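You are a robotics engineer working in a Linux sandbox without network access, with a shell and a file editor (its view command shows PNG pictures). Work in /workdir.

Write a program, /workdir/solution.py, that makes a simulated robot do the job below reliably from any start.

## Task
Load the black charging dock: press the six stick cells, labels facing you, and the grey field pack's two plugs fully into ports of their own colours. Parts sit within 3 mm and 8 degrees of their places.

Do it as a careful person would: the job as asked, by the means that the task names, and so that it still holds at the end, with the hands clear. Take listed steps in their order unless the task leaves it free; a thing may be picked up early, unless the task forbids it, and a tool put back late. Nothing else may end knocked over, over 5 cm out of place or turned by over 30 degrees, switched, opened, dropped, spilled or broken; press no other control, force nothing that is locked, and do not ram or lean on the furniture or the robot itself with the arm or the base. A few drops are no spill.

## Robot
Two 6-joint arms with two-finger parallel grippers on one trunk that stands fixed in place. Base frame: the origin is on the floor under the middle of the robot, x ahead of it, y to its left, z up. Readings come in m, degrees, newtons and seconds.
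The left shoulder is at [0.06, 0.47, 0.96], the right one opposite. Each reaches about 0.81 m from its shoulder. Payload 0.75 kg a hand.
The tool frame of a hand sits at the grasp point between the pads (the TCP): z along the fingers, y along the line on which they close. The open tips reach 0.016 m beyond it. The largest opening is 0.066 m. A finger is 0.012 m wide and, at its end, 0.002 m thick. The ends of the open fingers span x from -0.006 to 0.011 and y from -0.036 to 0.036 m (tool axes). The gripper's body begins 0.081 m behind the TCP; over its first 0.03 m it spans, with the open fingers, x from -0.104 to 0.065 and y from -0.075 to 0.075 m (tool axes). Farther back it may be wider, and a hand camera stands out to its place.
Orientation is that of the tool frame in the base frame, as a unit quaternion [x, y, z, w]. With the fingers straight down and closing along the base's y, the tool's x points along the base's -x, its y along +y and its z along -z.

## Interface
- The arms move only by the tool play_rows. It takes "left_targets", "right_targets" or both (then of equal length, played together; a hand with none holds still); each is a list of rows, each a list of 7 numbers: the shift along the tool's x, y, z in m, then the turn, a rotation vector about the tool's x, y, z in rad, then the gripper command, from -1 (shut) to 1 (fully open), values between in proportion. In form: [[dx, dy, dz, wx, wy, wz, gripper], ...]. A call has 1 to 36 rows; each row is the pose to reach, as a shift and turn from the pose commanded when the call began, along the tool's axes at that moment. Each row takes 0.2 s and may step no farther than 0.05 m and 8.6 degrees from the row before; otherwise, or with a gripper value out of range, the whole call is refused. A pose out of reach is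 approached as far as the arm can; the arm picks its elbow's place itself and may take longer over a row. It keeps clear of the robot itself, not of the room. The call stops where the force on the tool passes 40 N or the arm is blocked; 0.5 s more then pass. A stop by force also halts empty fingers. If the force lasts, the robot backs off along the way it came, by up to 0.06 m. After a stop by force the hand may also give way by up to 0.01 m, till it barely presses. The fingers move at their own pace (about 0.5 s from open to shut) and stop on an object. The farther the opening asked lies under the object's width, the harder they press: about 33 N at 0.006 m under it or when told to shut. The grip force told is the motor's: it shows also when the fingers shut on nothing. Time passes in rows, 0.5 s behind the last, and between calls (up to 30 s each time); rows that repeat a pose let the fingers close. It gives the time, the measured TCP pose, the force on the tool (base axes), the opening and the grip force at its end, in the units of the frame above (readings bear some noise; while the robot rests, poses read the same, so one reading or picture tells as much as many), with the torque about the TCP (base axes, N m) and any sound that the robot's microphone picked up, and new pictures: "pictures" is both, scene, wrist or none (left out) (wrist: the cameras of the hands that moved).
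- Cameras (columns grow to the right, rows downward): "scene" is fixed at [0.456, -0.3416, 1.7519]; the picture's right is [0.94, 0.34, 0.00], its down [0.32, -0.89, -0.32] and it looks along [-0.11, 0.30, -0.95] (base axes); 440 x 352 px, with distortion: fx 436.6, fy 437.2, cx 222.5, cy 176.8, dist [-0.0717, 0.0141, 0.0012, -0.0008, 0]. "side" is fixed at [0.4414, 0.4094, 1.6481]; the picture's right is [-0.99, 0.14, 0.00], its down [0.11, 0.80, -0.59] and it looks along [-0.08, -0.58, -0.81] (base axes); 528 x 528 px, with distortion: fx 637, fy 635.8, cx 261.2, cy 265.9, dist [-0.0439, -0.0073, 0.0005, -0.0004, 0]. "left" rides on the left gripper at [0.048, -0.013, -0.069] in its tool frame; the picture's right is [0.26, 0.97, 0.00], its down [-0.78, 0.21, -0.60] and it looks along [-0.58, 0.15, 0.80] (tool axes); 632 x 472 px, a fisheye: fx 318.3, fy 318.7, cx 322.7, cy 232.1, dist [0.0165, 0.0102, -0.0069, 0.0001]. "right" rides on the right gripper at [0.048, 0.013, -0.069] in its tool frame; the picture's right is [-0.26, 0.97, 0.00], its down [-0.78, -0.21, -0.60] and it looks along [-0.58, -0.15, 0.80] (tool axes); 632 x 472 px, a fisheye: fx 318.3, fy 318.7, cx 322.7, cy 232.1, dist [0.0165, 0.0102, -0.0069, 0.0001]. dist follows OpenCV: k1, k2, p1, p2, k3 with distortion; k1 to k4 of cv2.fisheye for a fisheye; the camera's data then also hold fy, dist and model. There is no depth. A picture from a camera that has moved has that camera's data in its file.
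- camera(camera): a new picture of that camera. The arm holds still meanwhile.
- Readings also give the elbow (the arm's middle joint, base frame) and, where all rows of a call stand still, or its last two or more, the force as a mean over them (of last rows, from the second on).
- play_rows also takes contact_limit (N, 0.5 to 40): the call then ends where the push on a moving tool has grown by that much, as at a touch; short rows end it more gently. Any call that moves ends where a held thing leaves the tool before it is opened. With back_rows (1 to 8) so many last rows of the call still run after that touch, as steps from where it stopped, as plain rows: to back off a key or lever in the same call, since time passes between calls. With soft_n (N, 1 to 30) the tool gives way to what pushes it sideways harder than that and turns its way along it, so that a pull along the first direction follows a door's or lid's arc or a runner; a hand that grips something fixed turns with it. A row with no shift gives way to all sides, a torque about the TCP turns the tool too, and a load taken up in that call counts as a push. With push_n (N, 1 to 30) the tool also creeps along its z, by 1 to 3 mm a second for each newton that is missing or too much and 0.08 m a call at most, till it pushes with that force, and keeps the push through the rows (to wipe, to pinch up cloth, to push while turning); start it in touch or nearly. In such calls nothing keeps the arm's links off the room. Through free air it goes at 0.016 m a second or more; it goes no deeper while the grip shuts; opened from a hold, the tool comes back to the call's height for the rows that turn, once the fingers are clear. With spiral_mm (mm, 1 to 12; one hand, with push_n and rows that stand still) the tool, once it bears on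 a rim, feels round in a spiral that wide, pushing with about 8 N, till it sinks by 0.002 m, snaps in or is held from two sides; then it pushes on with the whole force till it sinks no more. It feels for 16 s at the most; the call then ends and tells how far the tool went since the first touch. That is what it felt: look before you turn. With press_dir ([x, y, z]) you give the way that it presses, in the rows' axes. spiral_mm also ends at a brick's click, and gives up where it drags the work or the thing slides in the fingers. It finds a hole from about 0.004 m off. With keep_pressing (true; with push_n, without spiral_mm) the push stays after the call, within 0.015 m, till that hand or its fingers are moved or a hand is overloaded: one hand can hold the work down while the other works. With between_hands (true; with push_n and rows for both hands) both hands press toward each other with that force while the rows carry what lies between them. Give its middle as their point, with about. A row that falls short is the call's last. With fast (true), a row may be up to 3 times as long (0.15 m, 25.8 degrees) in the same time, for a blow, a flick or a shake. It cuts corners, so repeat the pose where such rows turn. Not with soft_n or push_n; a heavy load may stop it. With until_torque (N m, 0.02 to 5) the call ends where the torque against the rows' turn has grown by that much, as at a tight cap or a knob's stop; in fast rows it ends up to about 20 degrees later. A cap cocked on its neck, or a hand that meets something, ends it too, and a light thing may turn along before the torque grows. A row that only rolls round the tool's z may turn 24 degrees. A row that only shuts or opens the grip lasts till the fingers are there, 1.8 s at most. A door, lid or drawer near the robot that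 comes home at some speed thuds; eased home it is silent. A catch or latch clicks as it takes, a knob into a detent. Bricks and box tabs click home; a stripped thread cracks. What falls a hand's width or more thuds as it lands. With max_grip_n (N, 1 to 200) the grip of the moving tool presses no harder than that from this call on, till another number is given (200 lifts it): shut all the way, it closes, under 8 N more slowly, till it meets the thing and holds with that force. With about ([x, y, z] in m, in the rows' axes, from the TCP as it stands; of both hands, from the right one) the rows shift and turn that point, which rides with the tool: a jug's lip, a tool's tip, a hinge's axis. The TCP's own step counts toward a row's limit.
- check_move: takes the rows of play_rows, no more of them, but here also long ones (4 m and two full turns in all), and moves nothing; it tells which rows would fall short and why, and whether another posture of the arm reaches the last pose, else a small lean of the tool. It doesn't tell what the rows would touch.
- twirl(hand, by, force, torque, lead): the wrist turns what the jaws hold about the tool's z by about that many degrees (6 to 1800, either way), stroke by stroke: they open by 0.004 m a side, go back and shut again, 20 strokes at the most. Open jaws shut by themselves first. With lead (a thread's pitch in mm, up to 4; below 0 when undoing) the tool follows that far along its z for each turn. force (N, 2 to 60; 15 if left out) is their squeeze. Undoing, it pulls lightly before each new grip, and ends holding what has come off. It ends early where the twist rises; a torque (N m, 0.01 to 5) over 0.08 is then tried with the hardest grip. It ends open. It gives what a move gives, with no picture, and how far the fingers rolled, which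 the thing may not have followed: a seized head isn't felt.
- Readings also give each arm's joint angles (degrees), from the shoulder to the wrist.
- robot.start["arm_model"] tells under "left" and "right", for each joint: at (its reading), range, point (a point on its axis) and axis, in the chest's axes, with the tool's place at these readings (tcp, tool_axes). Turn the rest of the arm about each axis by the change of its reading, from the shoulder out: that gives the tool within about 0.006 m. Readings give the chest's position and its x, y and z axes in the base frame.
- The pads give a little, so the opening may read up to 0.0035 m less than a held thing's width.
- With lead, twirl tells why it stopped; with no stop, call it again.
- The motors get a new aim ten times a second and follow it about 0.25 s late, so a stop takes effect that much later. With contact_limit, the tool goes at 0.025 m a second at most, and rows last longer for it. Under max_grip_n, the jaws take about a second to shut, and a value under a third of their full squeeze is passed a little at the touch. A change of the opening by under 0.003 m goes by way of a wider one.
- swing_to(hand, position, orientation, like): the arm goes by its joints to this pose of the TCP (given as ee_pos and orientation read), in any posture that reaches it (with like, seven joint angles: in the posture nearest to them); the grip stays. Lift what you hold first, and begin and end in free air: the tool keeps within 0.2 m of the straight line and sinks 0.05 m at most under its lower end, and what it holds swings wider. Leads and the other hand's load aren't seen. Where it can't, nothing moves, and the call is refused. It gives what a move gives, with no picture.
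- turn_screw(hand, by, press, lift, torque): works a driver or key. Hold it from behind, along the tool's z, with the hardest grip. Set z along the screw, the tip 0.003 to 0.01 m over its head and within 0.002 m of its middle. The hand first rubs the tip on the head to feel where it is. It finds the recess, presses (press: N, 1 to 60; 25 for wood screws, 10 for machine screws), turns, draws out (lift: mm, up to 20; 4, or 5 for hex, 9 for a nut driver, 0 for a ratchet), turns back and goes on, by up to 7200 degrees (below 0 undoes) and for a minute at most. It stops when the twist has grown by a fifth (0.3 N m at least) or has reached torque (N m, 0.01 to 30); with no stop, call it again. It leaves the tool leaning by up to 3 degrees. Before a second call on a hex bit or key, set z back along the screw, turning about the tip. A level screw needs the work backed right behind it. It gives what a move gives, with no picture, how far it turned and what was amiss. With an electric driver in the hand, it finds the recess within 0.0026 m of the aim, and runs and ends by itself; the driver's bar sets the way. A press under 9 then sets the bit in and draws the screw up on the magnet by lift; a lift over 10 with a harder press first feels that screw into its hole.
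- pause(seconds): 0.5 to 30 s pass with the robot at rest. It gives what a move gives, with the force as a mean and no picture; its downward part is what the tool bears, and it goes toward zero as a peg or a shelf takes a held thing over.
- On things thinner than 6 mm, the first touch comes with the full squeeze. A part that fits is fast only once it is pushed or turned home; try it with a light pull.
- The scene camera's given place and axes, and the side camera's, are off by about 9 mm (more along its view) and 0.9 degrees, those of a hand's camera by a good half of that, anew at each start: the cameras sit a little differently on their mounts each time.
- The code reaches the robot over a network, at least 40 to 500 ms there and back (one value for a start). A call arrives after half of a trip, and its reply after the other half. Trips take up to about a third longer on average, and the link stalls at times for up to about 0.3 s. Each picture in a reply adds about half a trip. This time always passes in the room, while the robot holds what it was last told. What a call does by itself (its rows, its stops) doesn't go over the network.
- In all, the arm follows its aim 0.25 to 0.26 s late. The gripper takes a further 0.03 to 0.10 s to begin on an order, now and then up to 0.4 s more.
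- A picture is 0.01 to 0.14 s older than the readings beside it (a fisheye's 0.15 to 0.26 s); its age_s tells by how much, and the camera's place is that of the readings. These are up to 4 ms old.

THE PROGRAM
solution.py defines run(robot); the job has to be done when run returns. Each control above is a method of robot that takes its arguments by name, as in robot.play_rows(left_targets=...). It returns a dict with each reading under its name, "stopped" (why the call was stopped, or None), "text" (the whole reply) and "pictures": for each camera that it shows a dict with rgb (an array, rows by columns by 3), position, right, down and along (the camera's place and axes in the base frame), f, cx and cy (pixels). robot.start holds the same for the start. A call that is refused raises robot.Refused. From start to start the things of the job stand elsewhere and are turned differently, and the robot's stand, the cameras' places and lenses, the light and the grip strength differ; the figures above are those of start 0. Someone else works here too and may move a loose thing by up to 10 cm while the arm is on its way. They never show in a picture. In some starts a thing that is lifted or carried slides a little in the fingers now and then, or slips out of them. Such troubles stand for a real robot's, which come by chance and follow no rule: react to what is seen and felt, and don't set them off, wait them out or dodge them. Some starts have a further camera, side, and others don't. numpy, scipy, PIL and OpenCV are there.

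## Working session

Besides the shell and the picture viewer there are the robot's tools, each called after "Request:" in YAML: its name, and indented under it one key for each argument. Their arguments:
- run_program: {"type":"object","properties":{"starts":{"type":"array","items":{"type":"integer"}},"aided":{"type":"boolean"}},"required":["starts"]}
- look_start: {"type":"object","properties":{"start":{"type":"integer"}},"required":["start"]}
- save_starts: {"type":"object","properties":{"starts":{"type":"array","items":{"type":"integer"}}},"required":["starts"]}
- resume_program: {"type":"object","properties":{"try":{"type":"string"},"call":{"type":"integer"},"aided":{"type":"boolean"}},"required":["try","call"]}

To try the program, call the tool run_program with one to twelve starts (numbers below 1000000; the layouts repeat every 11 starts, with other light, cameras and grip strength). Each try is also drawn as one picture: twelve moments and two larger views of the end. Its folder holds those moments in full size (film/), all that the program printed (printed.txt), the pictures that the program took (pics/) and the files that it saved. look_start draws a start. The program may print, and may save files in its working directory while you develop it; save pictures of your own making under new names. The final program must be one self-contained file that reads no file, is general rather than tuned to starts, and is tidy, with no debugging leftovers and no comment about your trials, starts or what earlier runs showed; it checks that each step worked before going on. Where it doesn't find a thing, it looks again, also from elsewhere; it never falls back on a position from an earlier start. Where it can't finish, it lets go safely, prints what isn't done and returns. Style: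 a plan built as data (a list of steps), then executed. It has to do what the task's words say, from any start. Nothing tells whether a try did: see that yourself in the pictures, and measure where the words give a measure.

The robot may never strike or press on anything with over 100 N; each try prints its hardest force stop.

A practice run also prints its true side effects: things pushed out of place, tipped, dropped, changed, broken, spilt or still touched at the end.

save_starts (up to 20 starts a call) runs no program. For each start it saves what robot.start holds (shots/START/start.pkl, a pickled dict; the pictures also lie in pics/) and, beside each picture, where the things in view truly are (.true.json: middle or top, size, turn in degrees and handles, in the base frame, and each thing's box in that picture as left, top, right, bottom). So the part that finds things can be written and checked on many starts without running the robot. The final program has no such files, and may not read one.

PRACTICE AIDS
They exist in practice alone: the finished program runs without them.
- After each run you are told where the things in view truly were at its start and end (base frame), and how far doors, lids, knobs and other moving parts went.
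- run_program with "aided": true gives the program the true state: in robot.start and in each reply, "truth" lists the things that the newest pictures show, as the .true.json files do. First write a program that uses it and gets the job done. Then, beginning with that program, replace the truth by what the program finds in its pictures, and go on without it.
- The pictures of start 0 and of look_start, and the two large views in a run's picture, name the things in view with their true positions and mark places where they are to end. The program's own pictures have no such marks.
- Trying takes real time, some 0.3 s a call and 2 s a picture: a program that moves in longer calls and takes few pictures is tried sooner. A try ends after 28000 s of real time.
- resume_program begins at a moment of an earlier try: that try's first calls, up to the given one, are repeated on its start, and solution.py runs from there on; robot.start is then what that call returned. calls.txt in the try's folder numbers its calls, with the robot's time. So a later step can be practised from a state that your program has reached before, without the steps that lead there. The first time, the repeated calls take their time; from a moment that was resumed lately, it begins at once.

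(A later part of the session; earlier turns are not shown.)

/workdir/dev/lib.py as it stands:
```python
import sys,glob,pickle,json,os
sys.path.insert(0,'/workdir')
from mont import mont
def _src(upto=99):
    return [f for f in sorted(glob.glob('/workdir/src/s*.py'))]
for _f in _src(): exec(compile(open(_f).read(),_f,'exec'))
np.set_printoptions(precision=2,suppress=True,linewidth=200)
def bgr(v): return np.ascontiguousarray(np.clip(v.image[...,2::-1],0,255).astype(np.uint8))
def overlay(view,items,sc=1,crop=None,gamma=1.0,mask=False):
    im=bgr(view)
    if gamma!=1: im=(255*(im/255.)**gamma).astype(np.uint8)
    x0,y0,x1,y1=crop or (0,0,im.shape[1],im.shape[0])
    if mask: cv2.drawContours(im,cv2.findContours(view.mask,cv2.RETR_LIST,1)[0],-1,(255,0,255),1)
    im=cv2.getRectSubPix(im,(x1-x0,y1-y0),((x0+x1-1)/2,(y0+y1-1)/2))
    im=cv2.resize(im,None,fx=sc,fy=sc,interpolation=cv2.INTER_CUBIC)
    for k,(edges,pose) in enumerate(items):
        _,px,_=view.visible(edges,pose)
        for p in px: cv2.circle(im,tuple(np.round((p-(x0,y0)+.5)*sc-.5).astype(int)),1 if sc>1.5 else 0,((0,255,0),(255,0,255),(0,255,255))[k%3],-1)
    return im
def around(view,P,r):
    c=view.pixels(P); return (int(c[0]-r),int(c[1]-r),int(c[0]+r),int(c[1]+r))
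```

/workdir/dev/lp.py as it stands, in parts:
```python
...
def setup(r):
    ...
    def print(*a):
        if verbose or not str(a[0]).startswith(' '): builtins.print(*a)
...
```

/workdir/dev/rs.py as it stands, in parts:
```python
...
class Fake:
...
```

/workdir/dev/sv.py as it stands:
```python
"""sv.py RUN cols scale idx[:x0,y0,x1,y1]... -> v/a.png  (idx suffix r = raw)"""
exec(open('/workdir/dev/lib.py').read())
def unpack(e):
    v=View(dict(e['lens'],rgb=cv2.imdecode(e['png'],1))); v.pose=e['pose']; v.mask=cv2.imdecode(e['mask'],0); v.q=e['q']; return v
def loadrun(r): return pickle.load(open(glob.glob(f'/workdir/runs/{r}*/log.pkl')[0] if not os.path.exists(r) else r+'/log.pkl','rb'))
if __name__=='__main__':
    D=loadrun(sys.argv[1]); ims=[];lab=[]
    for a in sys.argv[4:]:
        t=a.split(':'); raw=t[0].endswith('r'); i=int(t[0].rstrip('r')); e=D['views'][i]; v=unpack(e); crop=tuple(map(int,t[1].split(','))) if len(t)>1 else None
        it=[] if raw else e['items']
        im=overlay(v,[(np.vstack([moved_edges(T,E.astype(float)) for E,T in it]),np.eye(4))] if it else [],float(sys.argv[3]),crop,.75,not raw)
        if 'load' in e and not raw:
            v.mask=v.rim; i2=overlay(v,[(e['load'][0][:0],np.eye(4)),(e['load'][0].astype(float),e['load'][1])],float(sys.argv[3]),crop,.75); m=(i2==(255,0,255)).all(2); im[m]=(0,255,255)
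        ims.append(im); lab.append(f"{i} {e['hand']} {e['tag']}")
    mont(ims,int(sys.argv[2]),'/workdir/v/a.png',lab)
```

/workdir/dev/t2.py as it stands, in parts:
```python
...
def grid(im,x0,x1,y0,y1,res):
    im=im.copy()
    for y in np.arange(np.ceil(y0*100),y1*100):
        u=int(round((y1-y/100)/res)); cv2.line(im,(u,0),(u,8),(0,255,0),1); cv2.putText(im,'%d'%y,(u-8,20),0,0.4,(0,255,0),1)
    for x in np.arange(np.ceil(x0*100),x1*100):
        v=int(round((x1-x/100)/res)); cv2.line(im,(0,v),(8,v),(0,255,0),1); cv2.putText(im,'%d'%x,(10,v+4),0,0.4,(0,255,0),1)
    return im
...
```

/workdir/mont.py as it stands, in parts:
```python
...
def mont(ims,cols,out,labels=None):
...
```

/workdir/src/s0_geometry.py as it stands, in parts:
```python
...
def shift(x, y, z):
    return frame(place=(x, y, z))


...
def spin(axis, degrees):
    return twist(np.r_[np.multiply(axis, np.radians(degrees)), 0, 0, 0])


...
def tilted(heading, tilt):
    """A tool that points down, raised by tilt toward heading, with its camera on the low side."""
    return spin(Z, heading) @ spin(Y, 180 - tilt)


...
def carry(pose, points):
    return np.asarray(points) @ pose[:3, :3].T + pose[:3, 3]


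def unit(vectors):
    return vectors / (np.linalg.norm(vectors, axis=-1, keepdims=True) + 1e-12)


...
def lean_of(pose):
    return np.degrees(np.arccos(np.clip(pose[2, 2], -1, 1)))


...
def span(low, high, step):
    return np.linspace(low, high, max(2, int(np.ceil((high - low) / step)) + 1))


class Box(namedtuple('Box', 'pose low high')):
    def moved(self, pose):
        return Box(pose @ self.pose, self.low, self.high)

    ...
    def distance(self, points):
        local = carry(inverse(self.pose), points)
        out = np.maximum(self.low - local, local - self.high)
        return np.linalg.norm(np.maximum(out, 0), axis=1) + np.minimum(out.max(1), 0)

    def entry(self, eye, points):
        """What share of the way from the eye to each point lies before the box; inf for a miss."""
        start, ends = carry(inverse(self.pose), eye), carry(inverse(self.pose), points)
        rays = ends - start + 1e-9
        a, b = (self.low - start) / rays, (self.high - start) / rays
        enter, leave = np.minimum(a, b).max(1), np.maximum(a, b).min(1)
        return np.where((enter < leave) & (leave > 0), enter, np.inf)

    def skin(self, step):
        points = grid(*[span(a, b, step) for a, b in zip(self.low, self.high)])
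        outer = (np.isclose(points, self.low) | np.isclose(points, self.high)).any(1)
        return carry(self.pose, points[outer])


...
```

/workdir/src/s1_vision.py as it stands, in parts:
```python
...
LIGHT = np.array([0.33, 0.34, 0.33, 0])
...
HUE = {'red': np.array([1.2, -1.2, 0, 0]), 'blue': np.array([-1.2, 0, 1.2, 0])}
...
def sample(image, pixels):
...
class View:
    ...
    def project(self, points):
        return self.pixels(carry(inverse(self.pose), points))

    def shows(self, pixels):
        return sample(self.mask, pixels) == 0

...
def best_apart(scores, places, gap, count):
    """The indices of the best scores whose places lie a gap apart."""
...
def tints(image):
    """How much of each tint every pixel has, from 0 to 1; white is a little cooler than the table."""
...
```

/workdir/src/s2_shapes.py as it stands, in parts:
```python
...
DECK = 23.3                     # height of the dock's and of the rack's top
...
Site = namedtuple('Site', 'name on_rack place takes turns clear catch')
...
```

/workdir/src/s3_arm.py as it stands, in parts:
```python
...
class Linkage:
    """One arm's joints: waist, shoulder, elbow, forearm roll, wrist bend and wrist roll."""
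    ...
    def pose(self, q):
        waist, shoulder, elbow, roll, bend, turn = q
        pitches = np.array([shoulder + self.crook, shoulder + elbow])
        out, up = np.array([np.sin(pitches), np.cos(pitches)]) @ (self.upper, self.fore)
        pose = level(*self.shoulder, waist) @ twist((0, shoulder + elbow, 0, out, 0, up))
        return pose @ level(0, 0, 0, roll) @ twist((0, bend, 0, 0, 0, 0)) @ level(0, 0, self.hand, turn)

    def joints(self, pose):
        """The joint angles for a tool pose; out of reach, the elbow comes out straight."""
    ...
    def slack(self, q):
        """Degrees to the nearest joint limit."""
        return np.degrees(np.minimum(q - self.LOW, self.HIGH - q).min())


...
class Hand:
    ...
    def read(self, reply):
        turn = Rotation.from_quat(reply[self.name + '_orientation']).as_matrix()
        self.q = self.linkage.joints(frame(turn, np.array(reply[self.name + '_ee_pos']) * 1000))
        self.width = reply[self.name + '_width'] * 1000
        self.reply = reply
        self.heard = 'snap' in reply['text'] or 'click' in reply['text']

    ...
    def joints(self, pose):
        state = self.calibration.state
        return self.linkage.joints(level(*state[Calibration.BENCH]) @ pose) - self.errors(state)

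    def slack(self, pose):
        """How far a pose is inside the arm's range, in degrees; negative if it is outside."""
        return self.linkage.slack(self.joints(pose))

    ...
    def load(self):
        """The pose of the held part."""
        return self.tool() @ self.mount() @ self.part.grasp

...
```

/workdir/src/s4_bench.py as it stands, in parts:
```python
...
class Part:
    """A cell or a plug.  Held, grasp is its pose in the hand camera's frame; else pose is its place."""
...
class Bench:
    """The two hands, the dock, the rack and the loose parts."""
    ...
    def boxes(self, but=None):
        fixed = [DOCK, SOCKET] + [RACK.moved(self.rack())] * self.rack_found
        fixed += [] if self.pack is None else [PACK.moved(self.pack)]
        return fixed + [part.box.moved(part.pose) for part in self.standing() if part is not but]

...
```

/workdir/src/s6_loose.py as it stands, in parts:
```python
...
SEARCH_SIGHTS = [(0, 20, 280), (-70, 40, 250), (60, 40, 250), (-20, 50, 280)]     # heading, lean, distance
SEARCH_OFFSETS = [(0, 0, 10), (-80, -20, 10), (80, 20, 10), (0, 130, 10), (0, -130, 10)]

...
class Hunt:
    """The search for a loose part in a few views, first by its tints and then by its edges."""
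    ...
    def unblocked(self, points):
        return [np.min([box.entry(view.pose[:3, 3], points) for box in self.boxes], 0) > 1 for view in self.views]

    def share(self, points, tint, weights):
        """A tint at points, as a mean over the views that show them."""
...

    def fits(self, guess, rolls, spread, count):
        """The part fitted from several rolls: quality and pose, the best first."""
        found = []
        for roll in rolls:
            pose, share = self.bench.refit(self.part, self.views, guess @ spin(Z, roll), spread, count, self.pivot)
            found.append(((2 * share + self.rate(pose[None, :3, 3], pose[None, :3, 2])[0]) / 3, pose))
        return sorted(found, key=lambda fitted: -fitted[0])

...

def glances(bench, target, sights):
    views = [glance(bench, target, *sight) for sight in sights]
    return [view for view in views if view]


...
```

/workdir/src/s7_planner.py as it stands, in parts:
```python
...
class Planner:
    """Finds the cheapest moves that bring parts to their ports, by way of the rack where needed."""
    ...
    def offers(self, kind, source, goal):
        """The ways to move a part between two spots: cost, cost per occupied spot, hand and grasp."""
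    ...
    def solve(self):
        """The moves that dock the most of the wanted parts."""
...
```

```bash
cd /workdir && cat > dev/lh.py <<'E'
"""lead hull prototype"""
exec(open('/workdir/dev/lp.py').read().split("\nif __name__")[0])
P={(r,k):(pose,pack) for f in ('1','7') for r,k,pose,pack in pickle.load(open(f'v/lp_{f}.pkl','rb'))}
ims=[]
for n in map(int,sys.argv[1:]):
    D,b,V,T=setup(f'009_start{n}')
    for kind,name in(('yellow','field pack plug'),('white','balance plug')):
        p=Part(kind); p.pose,b.pack=P[f'009_start{n}',kind]
        views=V[name]; t0=time.time()
        H=Hunt(b,p,views); pts=H.leads(p.pose); print(n,kind,len(views),len(pts),round(time.time()-t0,1))
        v=views[0]; im=cv2.resize((255*(bgr(v)/255.)**.8).astype(np.uint8),None,fx=.6,fy=.6)[::-1,::-1].copy()
        top=np.full((283,283,3),255,np.uint8); c=p.pose[:3,3]
        f=lambda q:(int(141-(q[1]-c[1])*1.5),int(141-(q[0]-c[0])*1.5))
        for box in b.boxes(): cv2.polylines(top,[cv2.convexHull(np.array([f(q) for q in box.skin(100)]))],True,(150,150,150))
        for q in pts[np.argsort(pts[:,2])]: cv2.circle(top,f(q),1,tuple(int(x) for x in cv2.applyColorMap(np.uint8([[np.clip(q[2]*4,0,255)]]),2)[0,0]),-1)
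        cv2.line(top,f(c),f(carry(p.pose,(0,0,25))),(0,0,0),3)
        ims.append(np.hstack([im[:283],top]))
mont(ims,2,'v/a.png',['']*len(ims))
E
python3 - <<'E'
import re
s=open('/workdir/src/s6_loose.py').read()
s=s.replace('''    def fits(self, guess''','''    def leads(self, pose):
        """Points about a plug where every view shows the tint of a lead."""
        points = grid(*[span(c - 80, c + 80, 1.6) for c in pose[:2, 3]], span(6 + min(pose[2, 3], 0), 75, 1.6))
        found = []
        for tint in ('rosy', 'dark'):
            near = points[self.share(points, tint, [1] * len(self.views)) > 0.6]
            near = near[np.min([box.distance(near) for box in self.boxes + [self.part.box.moved(pose)]], 0) > 3]
            found.append(near[self.share(near, tint, self.unblocked(near)) > 0.75])
        return np.vstack(found)

    def fits(self, guess''')
open('/workdir/src/s6_loose.py','w').write(s)
E
python3 dev/lh.py 1 2 4 8
```

```text
1 yellow 4 4053 0.8
1 white 4 5194 0.7
2 yellow 4 2415 0.6
2 white 4 2148 0.5
4 yellow 4 3172 0.6
4 white 4 2210 0.6
8 yellow 4 1804 0.6
8 white 4 426 0.5
```

View /workdir/v/a.png

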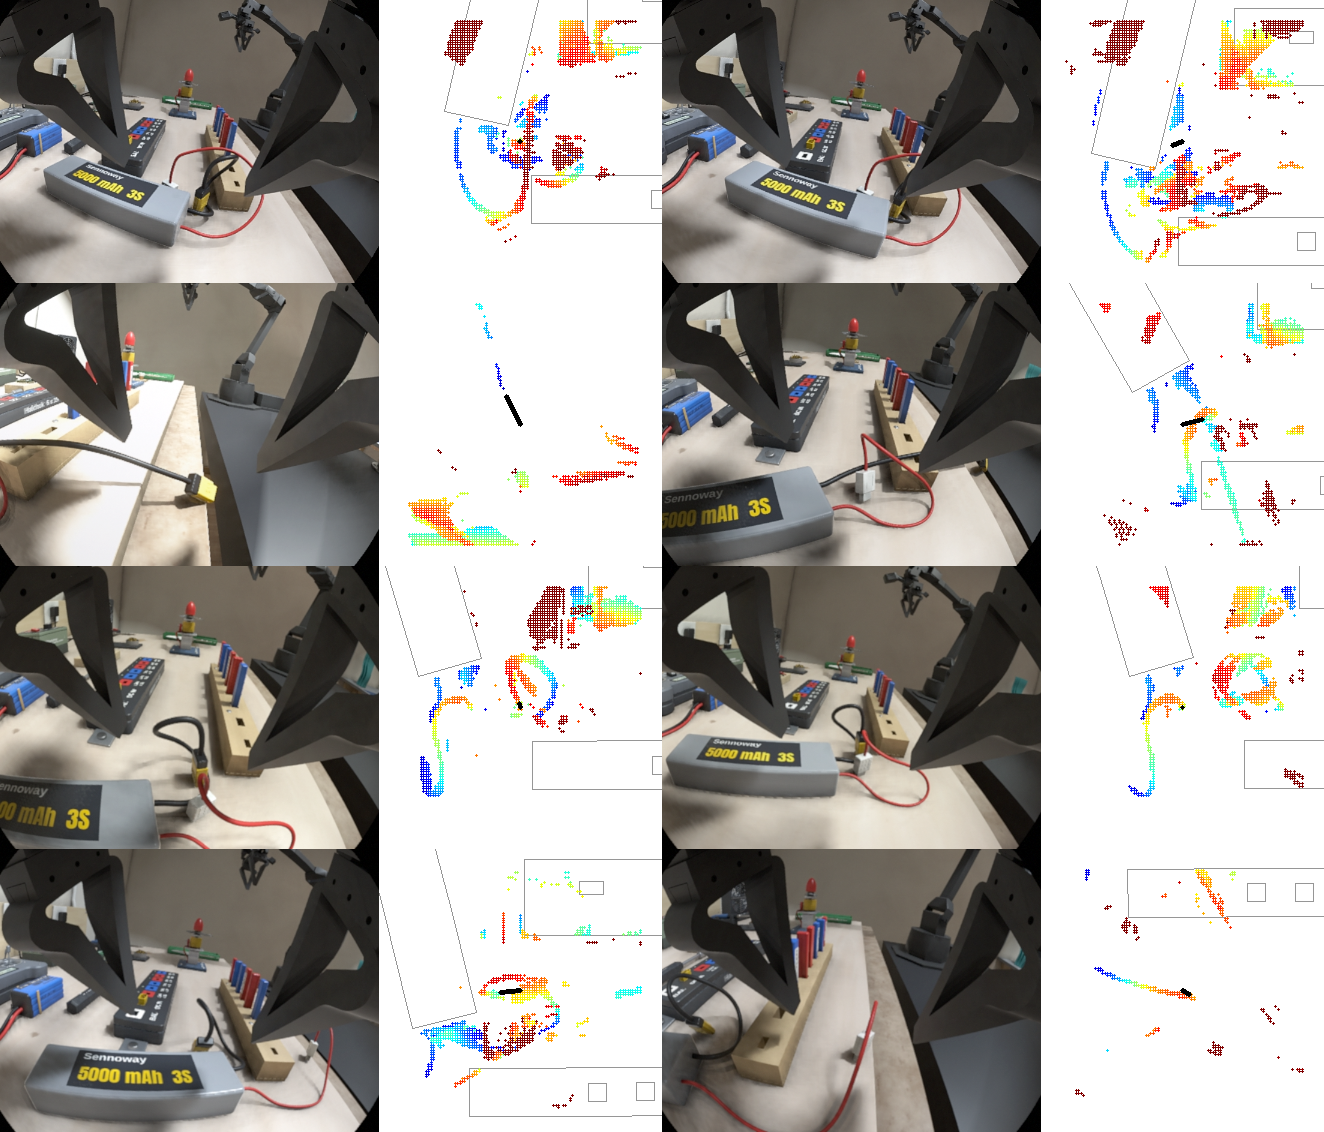

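```bash
cd /workdir && python3 - <<'E'
s=open('/workdir/src/s6_loose.py').read()
a=s.index('    def leads(self, pose)'); b=s.index('    def fits(self, guess')
s=s[:a]+s[b:]
s=s.replace('''def glances(bench''','''def trace_lead(bench, plug, views):
    """Follow a plug's lead from its top, keeping the curves that look most like a cord in the views."""
    radius, tone = LEADS[plug.kind]
    boxes, chance = bench.boxes(but=plug), np.random.default_rng(0)
    curves, ways, scores = carry(plug.pose, [[(0, 0, plug.box.high[2] + 1)]]), plug.pose[None, :3, 2], np.zeros(1)
    best = 0, curves[0]
    for _ in range(55):
        picks = chance.integers(len(curves), size=3000)
        turned = unit(ways[picks] + chance.normal(0, 0.2, (len(picks), 3)))
        points = curves[picks, -1] + 3.5 * turned
        gains = -0.08 - 0.5 * ((turned - ways[picks]) ** 2).sum(1) - (points[:, 2] < min(plug.pose[2, 3], 0))
        for view in views:
            pixels, eye = view.project(points), view.pose[:3, 3]
            across = view.project(points + radius * unit(np.cross(turned, points - eye))) - pixels
            colours = sample(view.image, pixels + np.multiply.outer((0, -1, 1), across + 1.8 * unit(across)))
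            ridges = (colours[0] - colours[1:]) @ tone / (colours[1:, :, 3].max(0) + 25)
            clear = view.shows(pixels) & (np.min([box.entry(eye, points) for box in boxes[:4]], 0) > 1)
            gains += clear * np.clip(ridges.min(0), -0.4, 0.35) / len(views) * 2
        kept = best_apart(scores[picks] + gains, np.c_[points, 3 * turned], 0.9, 70)
        curves = np.concatenate([curves[picks[kept]], points[kept, None]], 1)
        ways, scores = turned[kept], (scores[picks] + gains)[kept]
        best = max(best, (scores[0], curves[0]), key=lambda found: found[0])
    return np.vstack([best[1], (best[1][1:] + best[1][:-1]) / 2])


def glances(bench''')
s=s.replace('''SEARCH_OFFSETS =''','''LEADS = {'yellow': (1.7, -LIGHT), 'white': (0.95, HUE['red'])}                    # radius, tone
SEARCH_OFFSETS =''')
open('/workdir/src/s6_loose.py','w').write(s)
s=open('/workdir/dev/lh.py').read()
s=s.replace("H=Hunt(b,p,views); pts=H.leads(p.pose)","o=Part('white' if kind=='yellow' else 'yellow',P[f'009_start{n}','white' if kind=='yellow' else 'yellow'][0]); views=views[:3]; pts=np.vstack([trace_lead(b,p,views),trace_lead(b,o,views)])")
s=s.replace("v=views[0]; im=cv2.resize((255*(bgr(v)/255.)**.8).astype(np.uint8),None,fx=.6,fy=.6)","v=views[1]; im=(255*(bgr(v)/255.)**.8).astype(np.uint8); [cv2.circle(im,tuple(np.round(q).astype(int)),1,(0,255,0),-1) for q in v.project(pts)]; im=cv2.resize(im,None,fx=.6,fy=.6)")
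open('/workdir/dev/lh.py','w').write(s)
E
python3 dev/lh.py 1 2 4 8
```

```text
1 yellow 3 222 2.0
1 white 3 194 2.3
2 yellow 3 222 2.0
2 white 3 222 2.1
4 yellow 3 222 1.9
4 white 3 222 2.8
8 yellow 3 204 2.4
8 white 3 222 2.5
```

View /workdir/v/a.png

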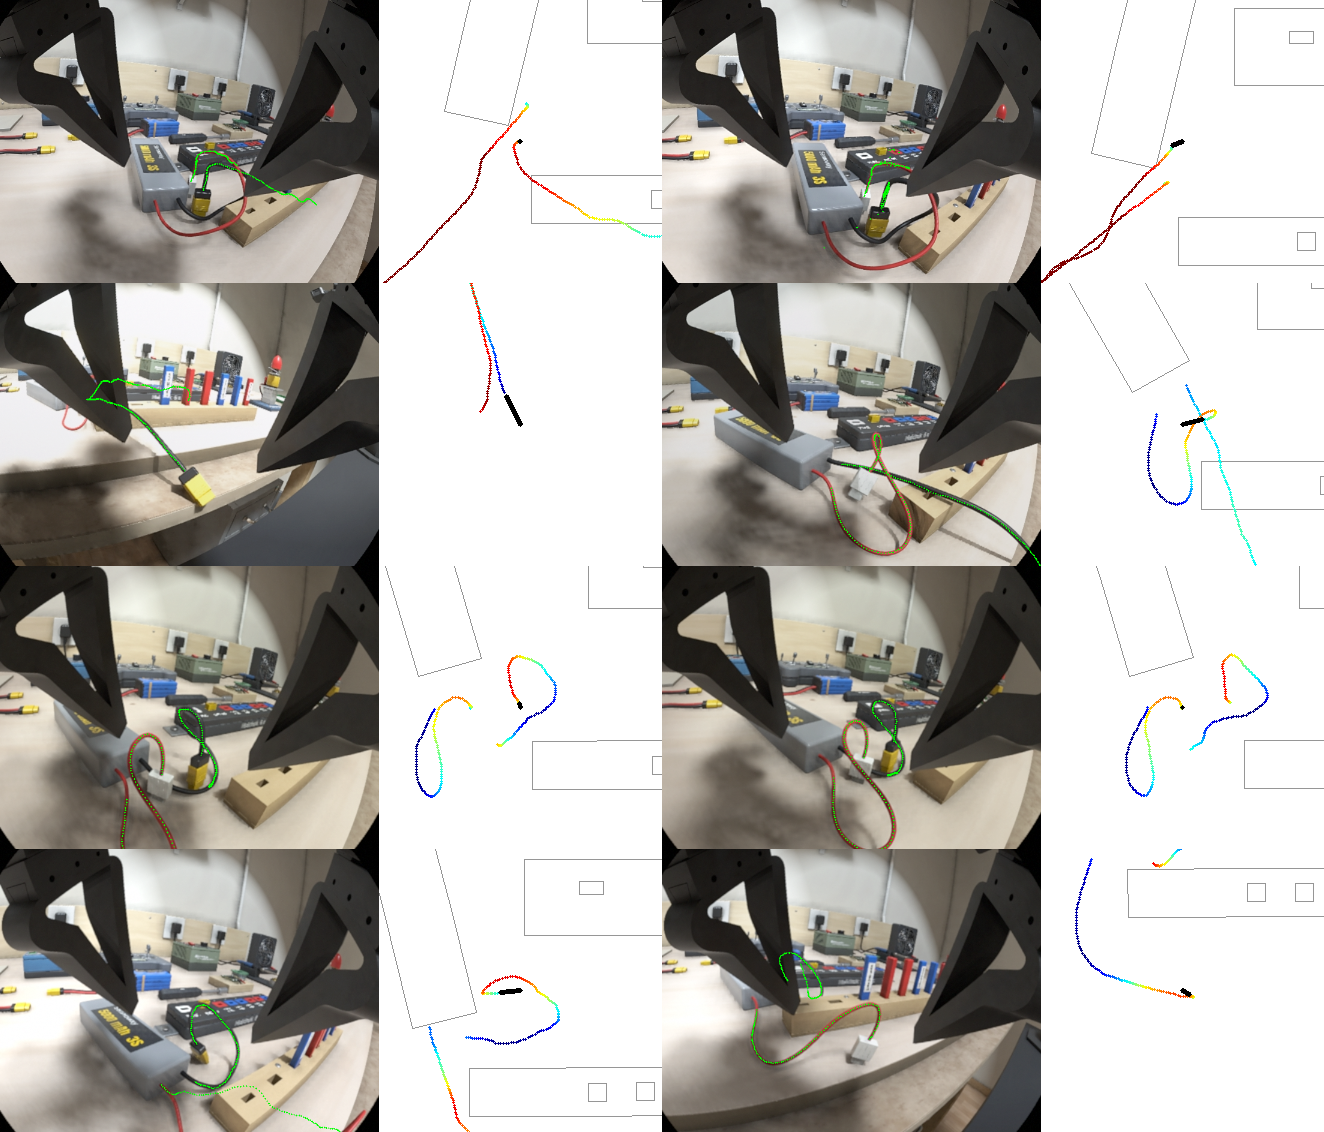

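```bash
cd /workdir && python3 - <<'E'
s=open('/workdir/src/s6_loose.py').read()
s=s.replace("radius, tone = LEADS[plug.kind]\n","radius, tone, tint = LEADS[plug.kind]\n    maps = [tints(view.image)[tint] for view in views]\n")
s=s.replace("{'yellow': (1.7, -LIGHT), 'white': (0.95, HUE['red'])}                    # radius, tone","{'yellow': (1.7, -LIGHT, 'dark'), 'white': (0.95, HUE['red'], 'rosy')}     # radius, tone, tint")
s=s.replace("gains = -0.08 - 0.5 * ((turned - ways[picks]) ** 2).sum(1) - (points[:, 2] < min(plug.pose[2, 3], 0))\n        for view in views:",
"gains = -0.1 - 0.5 * ((turned - ways[picks]) ** 2).sum(1) - (np.abs(points[:, 2] - 32) > 48)\n        for view, shade in zip(views, maps):")
s=s.replace("gains += clear * np.clip(ridges.min(0), -0.4, 0.35) / len(views) * 2","gains += clear * (np.clip(ridges.min(0), 0, 0.3) + 0.2 * sample(shade, pixels) - 0.27) * 3 / len(views)")
open('/workdir/src/s6_loose.py','w').write(s)
E
python3 dev/lh.py 1 6 7 9
```

```text
1 yellow 3 216 2.3
1 white 3 148 2.5
6 yellow 3 222 2.3
6 white 3 222 2.5
7 yellow 3 222 2.2
7 white 3 222 2.3
9 yellow 3 222 2.6
9 white 3 184 2.7
```

View /workdir/v/a.png

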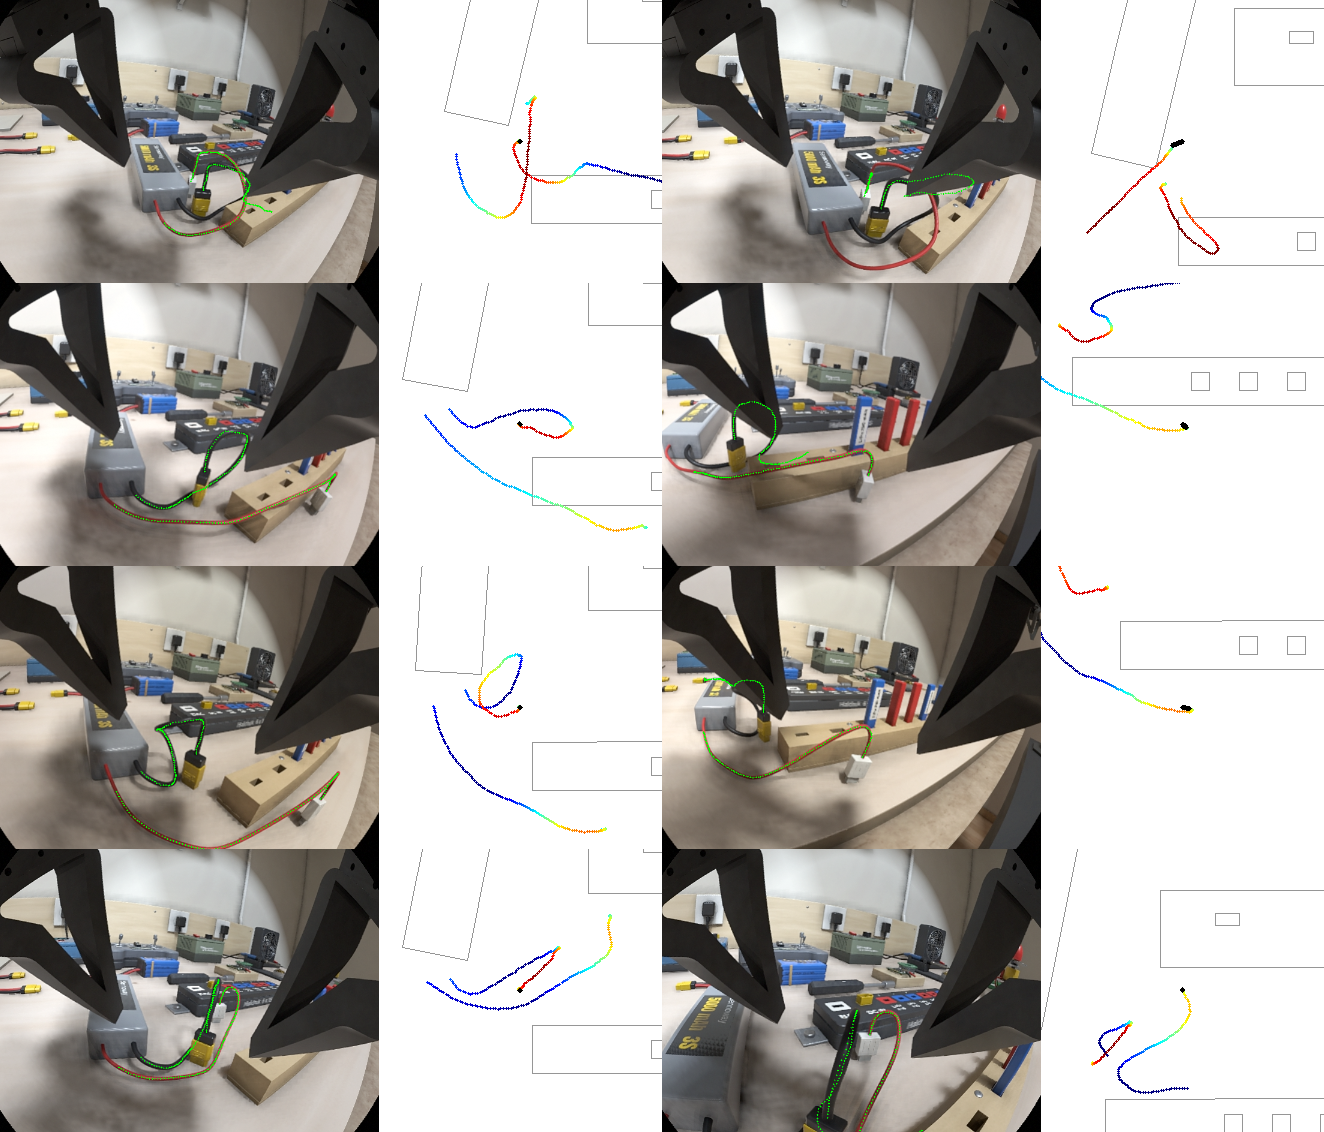

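```bash
cd /workdir && cat > dev/pc.py <<'E'
"""offline cell planner test from a run's calibration: pc.py RUN"""
exec(open('/workdir/dev/rs.py').read().split("\nif __name__")[0])
def show(ms): print('  ',[f"{m.part.kind[0]} {m.hand.name[0]} s{m.grasp.side} t{round(180-lean_of(m.grasp.tool))} d{m.grasp.pad[2]:.0f}>{m.site.name[4:15]},{m.turn}" for m in ms])
def cellbench(r,view=12):
    D=loadrun(r); n=int(r.split('start')[1]); b=Bench(Fake(n%11)); b.calibration.state=D['views'][min(view,len(D['views'])-1)]['state']; b.rack_found=True
    for i,c in enumerate('blue red red blue blue red'.split()): b.sites.append(Site(f'the {c} port {i+1}',False,(0,i*24.,DECK-6.4),(c,),(0,),6.4,6.4))
    for i,(c,t) in enumerate(zip('red blue blue red red blue'.split(),(0,90,0,180,90,0))):
        s=Site(f'the slot {i+1}',True,(0,i*32.,4),tuple(HUE),(t%180,t%180+180),19.3,12.3); b.sites.append(s); b.cells.append(Part(c,b.seat(s,t),s,t))
    return b
if __name__=='__main__':
  for r in sys.argv[1:]:
    b=cellbench(r); t0=time.time(); P=Planner(b,b.cells); print(r,np.degrees(b.calibration.state[8:14]))
    for i,src in enumerate(P.start):
        kind=P.parts[i].kind; out=[]
        for g in P.goals:
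            o=P.offers(kind,src,g)
            if o and not P.spots[g][0].on_rack:
                out.append(P.spots[g][0].name[-1]+':'+','.join(sorted({f"{h.name[0]}{gr.side}" for _,_,h,gr in o})))
        print('  slot',i+1,kind,P.parts[i].turn,out)
    show(P.solve()); print(round(time.time()-t0))
E
python3 dev/pc.py 010_start0 007_start3; cat > /tmp/q.py <<'E'
exec(open('/workdir/dev/pc.py').read().split("\nif __name__")[0])
b=cellbench('010_start0'); h=b.hands[0]
def sl(p): q=h.joints(p); return f"{h.linkage.slack(q):.0f}(J{np.argmin(np.minimum(q-Linkage.LOW,Linkage.HIGH-q))})"
for name,seat,heads in [('slot2',b.cells[1].pose@spin(Z,-90),(0,90,-90)),('port1',shift(0,0,17),(0,90)),('port4',shift(0,72,17),(0,90)),('port6',shift(0,120,17),(0,90))]:
  for hd in heads:
    print(name,hd,[sl(seat@shift(0,0,50)@tilted(hd,t)@shift(-3.2,0,-7)) for t in (10,20,25,30,35,40,45,50,60)])
E
python3 /tmp/q.py
```

```text
010_start0 [-0.56  0.47 -0.41  2.71  1.23 -0.72]
  slot 1 red 0 ['2:r0', '3:r0', '6:r0']
  slot 2 blue 90 ['1:r0', '4:r0', '5:r0']
  slot 3 blue 0 ['1:r0,r90', '4:r0,r90', '5:r0,r90']
  slot 4 red 180 []
  slot 5 red 90 ['2:r0', '3:r0', '6:r0']
  slot 6 blue 0 ['1:r0,r90', '4:r0,r90', '5:r0,r90']
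plan 3000 10.04
   ['r r s0 t50 d7>red port 6,0', 'b r s90 t45 d7>blue port 5,0', 'r r s0 t30 d7>red port 3,0', 'r r s180 t30 d7>slot 5,270', 'r r s90 t45 d7>red port 2,0', 'b r s90 t30 d7>blue port 1,0']
32
007_start3 [ 1.08 -0.15  0.23  1.18  1.65 -1.83]
  slot 1 red 0 ['2:r0', '3:r0', '6:r0']
  slot 2 blue 90 ['1:r0', '4:r0', '5:r0']
  slot 3 blue 0 ['1:r0,r90', '4:r0,r90', '5:r0,r90']
  slot 4 red 180 []
  slot 5 red 90 ['2:r0', '3:r0', '6:r0']
  slot 6 blue 0 ['1:r0,r90', '4:r0,r90', '5:r0,r90']
plan 3000 8.53
   ['r r s0 t45 d7>red port 6,0', 'b r s90 t45 d7>blue port 5,0', 'r r s0 t30 d7>red port 3,0', 'r r s180 t30 d7>slot 5,270', 'r r s90 t45 d7>red port 2,0', 'b r s90 t30 d7>blue port 1,0']
26
slot2 0 ['43(J1)', '47(J4)', '42(J4)', '39(J4)', '36(J4)', '34(J4)', '33(J4)', '33(J4)', '37(J4)']
slot2 90 ['42(J1)', '45(J1)', '47(J1)', '45(J4)', '44(J4)', '43(J4)', '43(J4)', '43(J4)', '45(J1)']
slot2 -90 ['34(J1)', '24(J4)', '19(J4)', '13(J4)', '8(J4)', '2(J4)', '-5(J4)', '-12(J4)', '-16(J4)']
port1 0 ['19(J1)', '28(J1)', '32(J1)', '34(J1)', '36(J1)', '33(J4)', '29(J4)', '26(J4)', '26(J4)']
port1 90 ['7(J2)', '20(J1)', '22(J1)', '24(J1)', '25(J1)', '26(J1)', '26(J1)', '26(J1)', '25(J1)']
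port4 0 ['-6(J2)', '10(J2)', '19(J1)', '23(J1)', '26(J1)', '28(J1)', '30(J1)', '31(J1)', '31(J1)']
port4 90 ['-6(J2)', '-6(J2)', '-6(J2)', '13(J1)', '16(J1)', '19(J1)', '20(J1)', '21(J1)', '21(J1)']
port6 0 ['-6(J2)', '-6(J2)', '-6(J2)', '3(J2)', '15(J1)', '19(J1)', '21(J1)', '23(J1)', '24(J1)']
port6 90 ['-6(J2)', '-6(J2)', '-6(J2)', '-6(J2)', '-6(J2)', '9(J1)', '12(J1)', '15(J1)', '16(J1)']
```

```bash
cd /workdir && cat > /tmp/q.py <<'E'
exec(open('/workdir/dev/sv.py').read().split("\nif __name__")[0])
for r in ('010_start0','010_start2','010_start8'):
    D=loadrun(r); last=None; rows=[]
    for i,e in enumerate(D['views']):
        if 'load' not in e: continue
        T=e['mount']@e['load'][1]; k=np.argmax(np.abs(T[1,:2])); ax=T[:3,k]*np.sign(T[1,k])
        zax=T[:3,2]; n=len(e['load'][0]); h=50 if np.ptp(e['load'][0][:,2])>50 else 17.5
        lean=np.degrees(zax[1]); roll=np.degrees(np.arcsin(T[1,1-k])); p=carry(T,(0,0,h))
        key=(e['tag'],k,h)
        if key!=last and rows: a=np.array(rows); print(r[-6:],last,len(a),'lean,roll,x,y,z',a.mean(0),'sd',a.std(0)); rows=[]
        last=key; rows.append([lean,roll,*p])
    a=np.array(rows); print(r[-6:],last,len(a),'lean,roll,x,y,z',a.mean(0),'sd',a.std(0))
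E
python3 /tmp/q.py | sed 's/np.int64//; s/lean,roll,x,y,z//'
```

```text
start0 ('the red port 6', (1), 50) 3  [ 0.31 -1.37  4.59 -0.1   6.71] sd [0.2  0.56 0.07 0.03 0.09]
start0 ('the blue port 5', (0), 50) 3  [ 0.19 -4.87  0.08 -0.65  7.59] sd [0.11 0.67 0.23 0.05 0.02]
start0 ('the red port 3', (1), 50) 3  [-0.51 -1.21  2.19 -0.16  5.81] sd [0.12 0.59 0.17 0.01 0.23]
start0 ('slot 5', (1), 50) 11  [-0.67  0.8   3.36 -0.39  7.53] sd [0.25 0.56 0.36 0.1  0.33]
start0 ('the red port 2', (0), 50) 3  [-0.55 -4.12  0.88 -0.91  5.75] sd [0.06 0.24 0.07 0.1  0.14]
start0 ('the blue port 1', (0), 50) 3  [0.29 2.97 2.76 0.34 5.43] sd [0.07 1.94 0.17 0.39 0.31]
start0 ('slot 3', (1), 50) 5  [-0.29 -1.01  3.33 -0.1   5.16] sd [0.14 0.54 0.14 0.02 0.17]
start0 ('the blue port 4', (0), 50) 3  [ 0.04 -4.64  2.48 -0.61  7.71] sd [0.07 0.24 0.11 0.06 0.48]
start0 ('slot 3', (1), 50) 4  [ 0.07  2.52  3.98 -0.1   6.94] sd [0.12 0.6  0.04 0.06 0.1 ]
start0 ('the blue port 4', (0), 50) 9  [ 0.35 -3.54  3.68 -0.15  5.94] sd [0.05 1.74 0.31 0.18 1.08]
start0 ('slot 5', (1), 50) 3  [-0.14  0.5   6.93 -1.4  11.6 ] sd [1.08 1.03 0.79 1.8  0.79]
start0 ('the wide spare slot', (1), 17.5) 17  [ 0.34  1.46  2.88 -0.17 10.58] sd [0.58 0.63 1.15 0.21 1.79]
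start2 ('the red port 3', (1), 50) 3  [ 0.98  0.63  4.27 -0.05  6.45] sd [0.16 0.06 0.07 0.03 0.2 ]
start2 ('the blue port 4', (0), 50) 4  [-0.16 -2.41  3.52  0.42  7.44] sd [0.29 1.68 0.41 0.44 0.71]
start2 ('the blue port 5', (0), 50) 8  [-0.54 -2.6   3.44  0.33  4.57] sd [0.53 1.66 0.91 0.24 0.32]
start2 ('the red port 6', (0), 50) 6  [-0.12 -3.82  1.24  0.49  3.99] sd [0.21 0.24 0.16 0.08 0.23]
start2 ('slot 5', (0), 50) 11  [0.31 3.16 2.41 0.66 7.71] sd [0.22 0.23 0.19 0.1  0.61]
start2 ('the red port 2', (0), 50) 3  [ 0.15 -4.99  1.06 -1.13  6.72] sd [0.42 4.54 0.36 0.71 0.91]
start2 ('the blue port 1', (0), 50) 3  [ 0.7  -0.26  0.43  0.28  5.49] sd [0.21 0.22 0.09 0.19 0.05]
start2 ('the wide spare slot', (1), 17.5) 3  [0.94 1.42 3.21 0.04 9.67] sd [0.03 0.2  0.1  0.04 0.18]
start2 ('the yellow port', (1), 17.5) 11  [-0.86  3.27  3.21 -0.4   6.97] sd [0.51 0.59 0.24 0.05 0.23]
start2 ('the wide spare slot', (1), 17.5) 3  [ 0.43 -0.24  4.63 -0.   14.15] sd [0.79 0.06 0.22 0.06 0.4 ]
start8 ('the red port 6', (1), 50) 3  [0.56 1.42 4.32 0.05 6.75] sd [0.13 0.36 0.53 0.11 0.09]
start8 ('the blue port 5', (0), 50) 3  [ 0.23  1.56  5.12 -0.14 11.31] sd [0.19 0.97 0.28 0.16 0.18]
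start8 ('the blue port 4', (0), 50) 3  [0.32 2.32 3.56 0.21 7.44] sd [0.11 0.27 0.79 0.09 0.6 ]
start8 ('the red port 3', (0), 50) 3  [0.3  1.38 4.82 0.03 9.91] sd [0.16 0.73 0.91 0.22 0.65]
start8 ('the red port 2', (0), 50) 3  [ 0.6   1.64  4.4  -0.09  9.56] sd [0.08 0.91 0.24 0.11 0.25]
start8 ('the blue port 1', (0), 50) 3  [ 0.51  1.84  2.   -0.19  8.55] sd [0.23 0.83 0.17 0.08 0.89]
start8 ('the white port', (1), 17.5) 8  [-0.38  0.14  3.24  0.15  8.1 ] sd [0.39 0.51 0.65 0.22 0.51]
```

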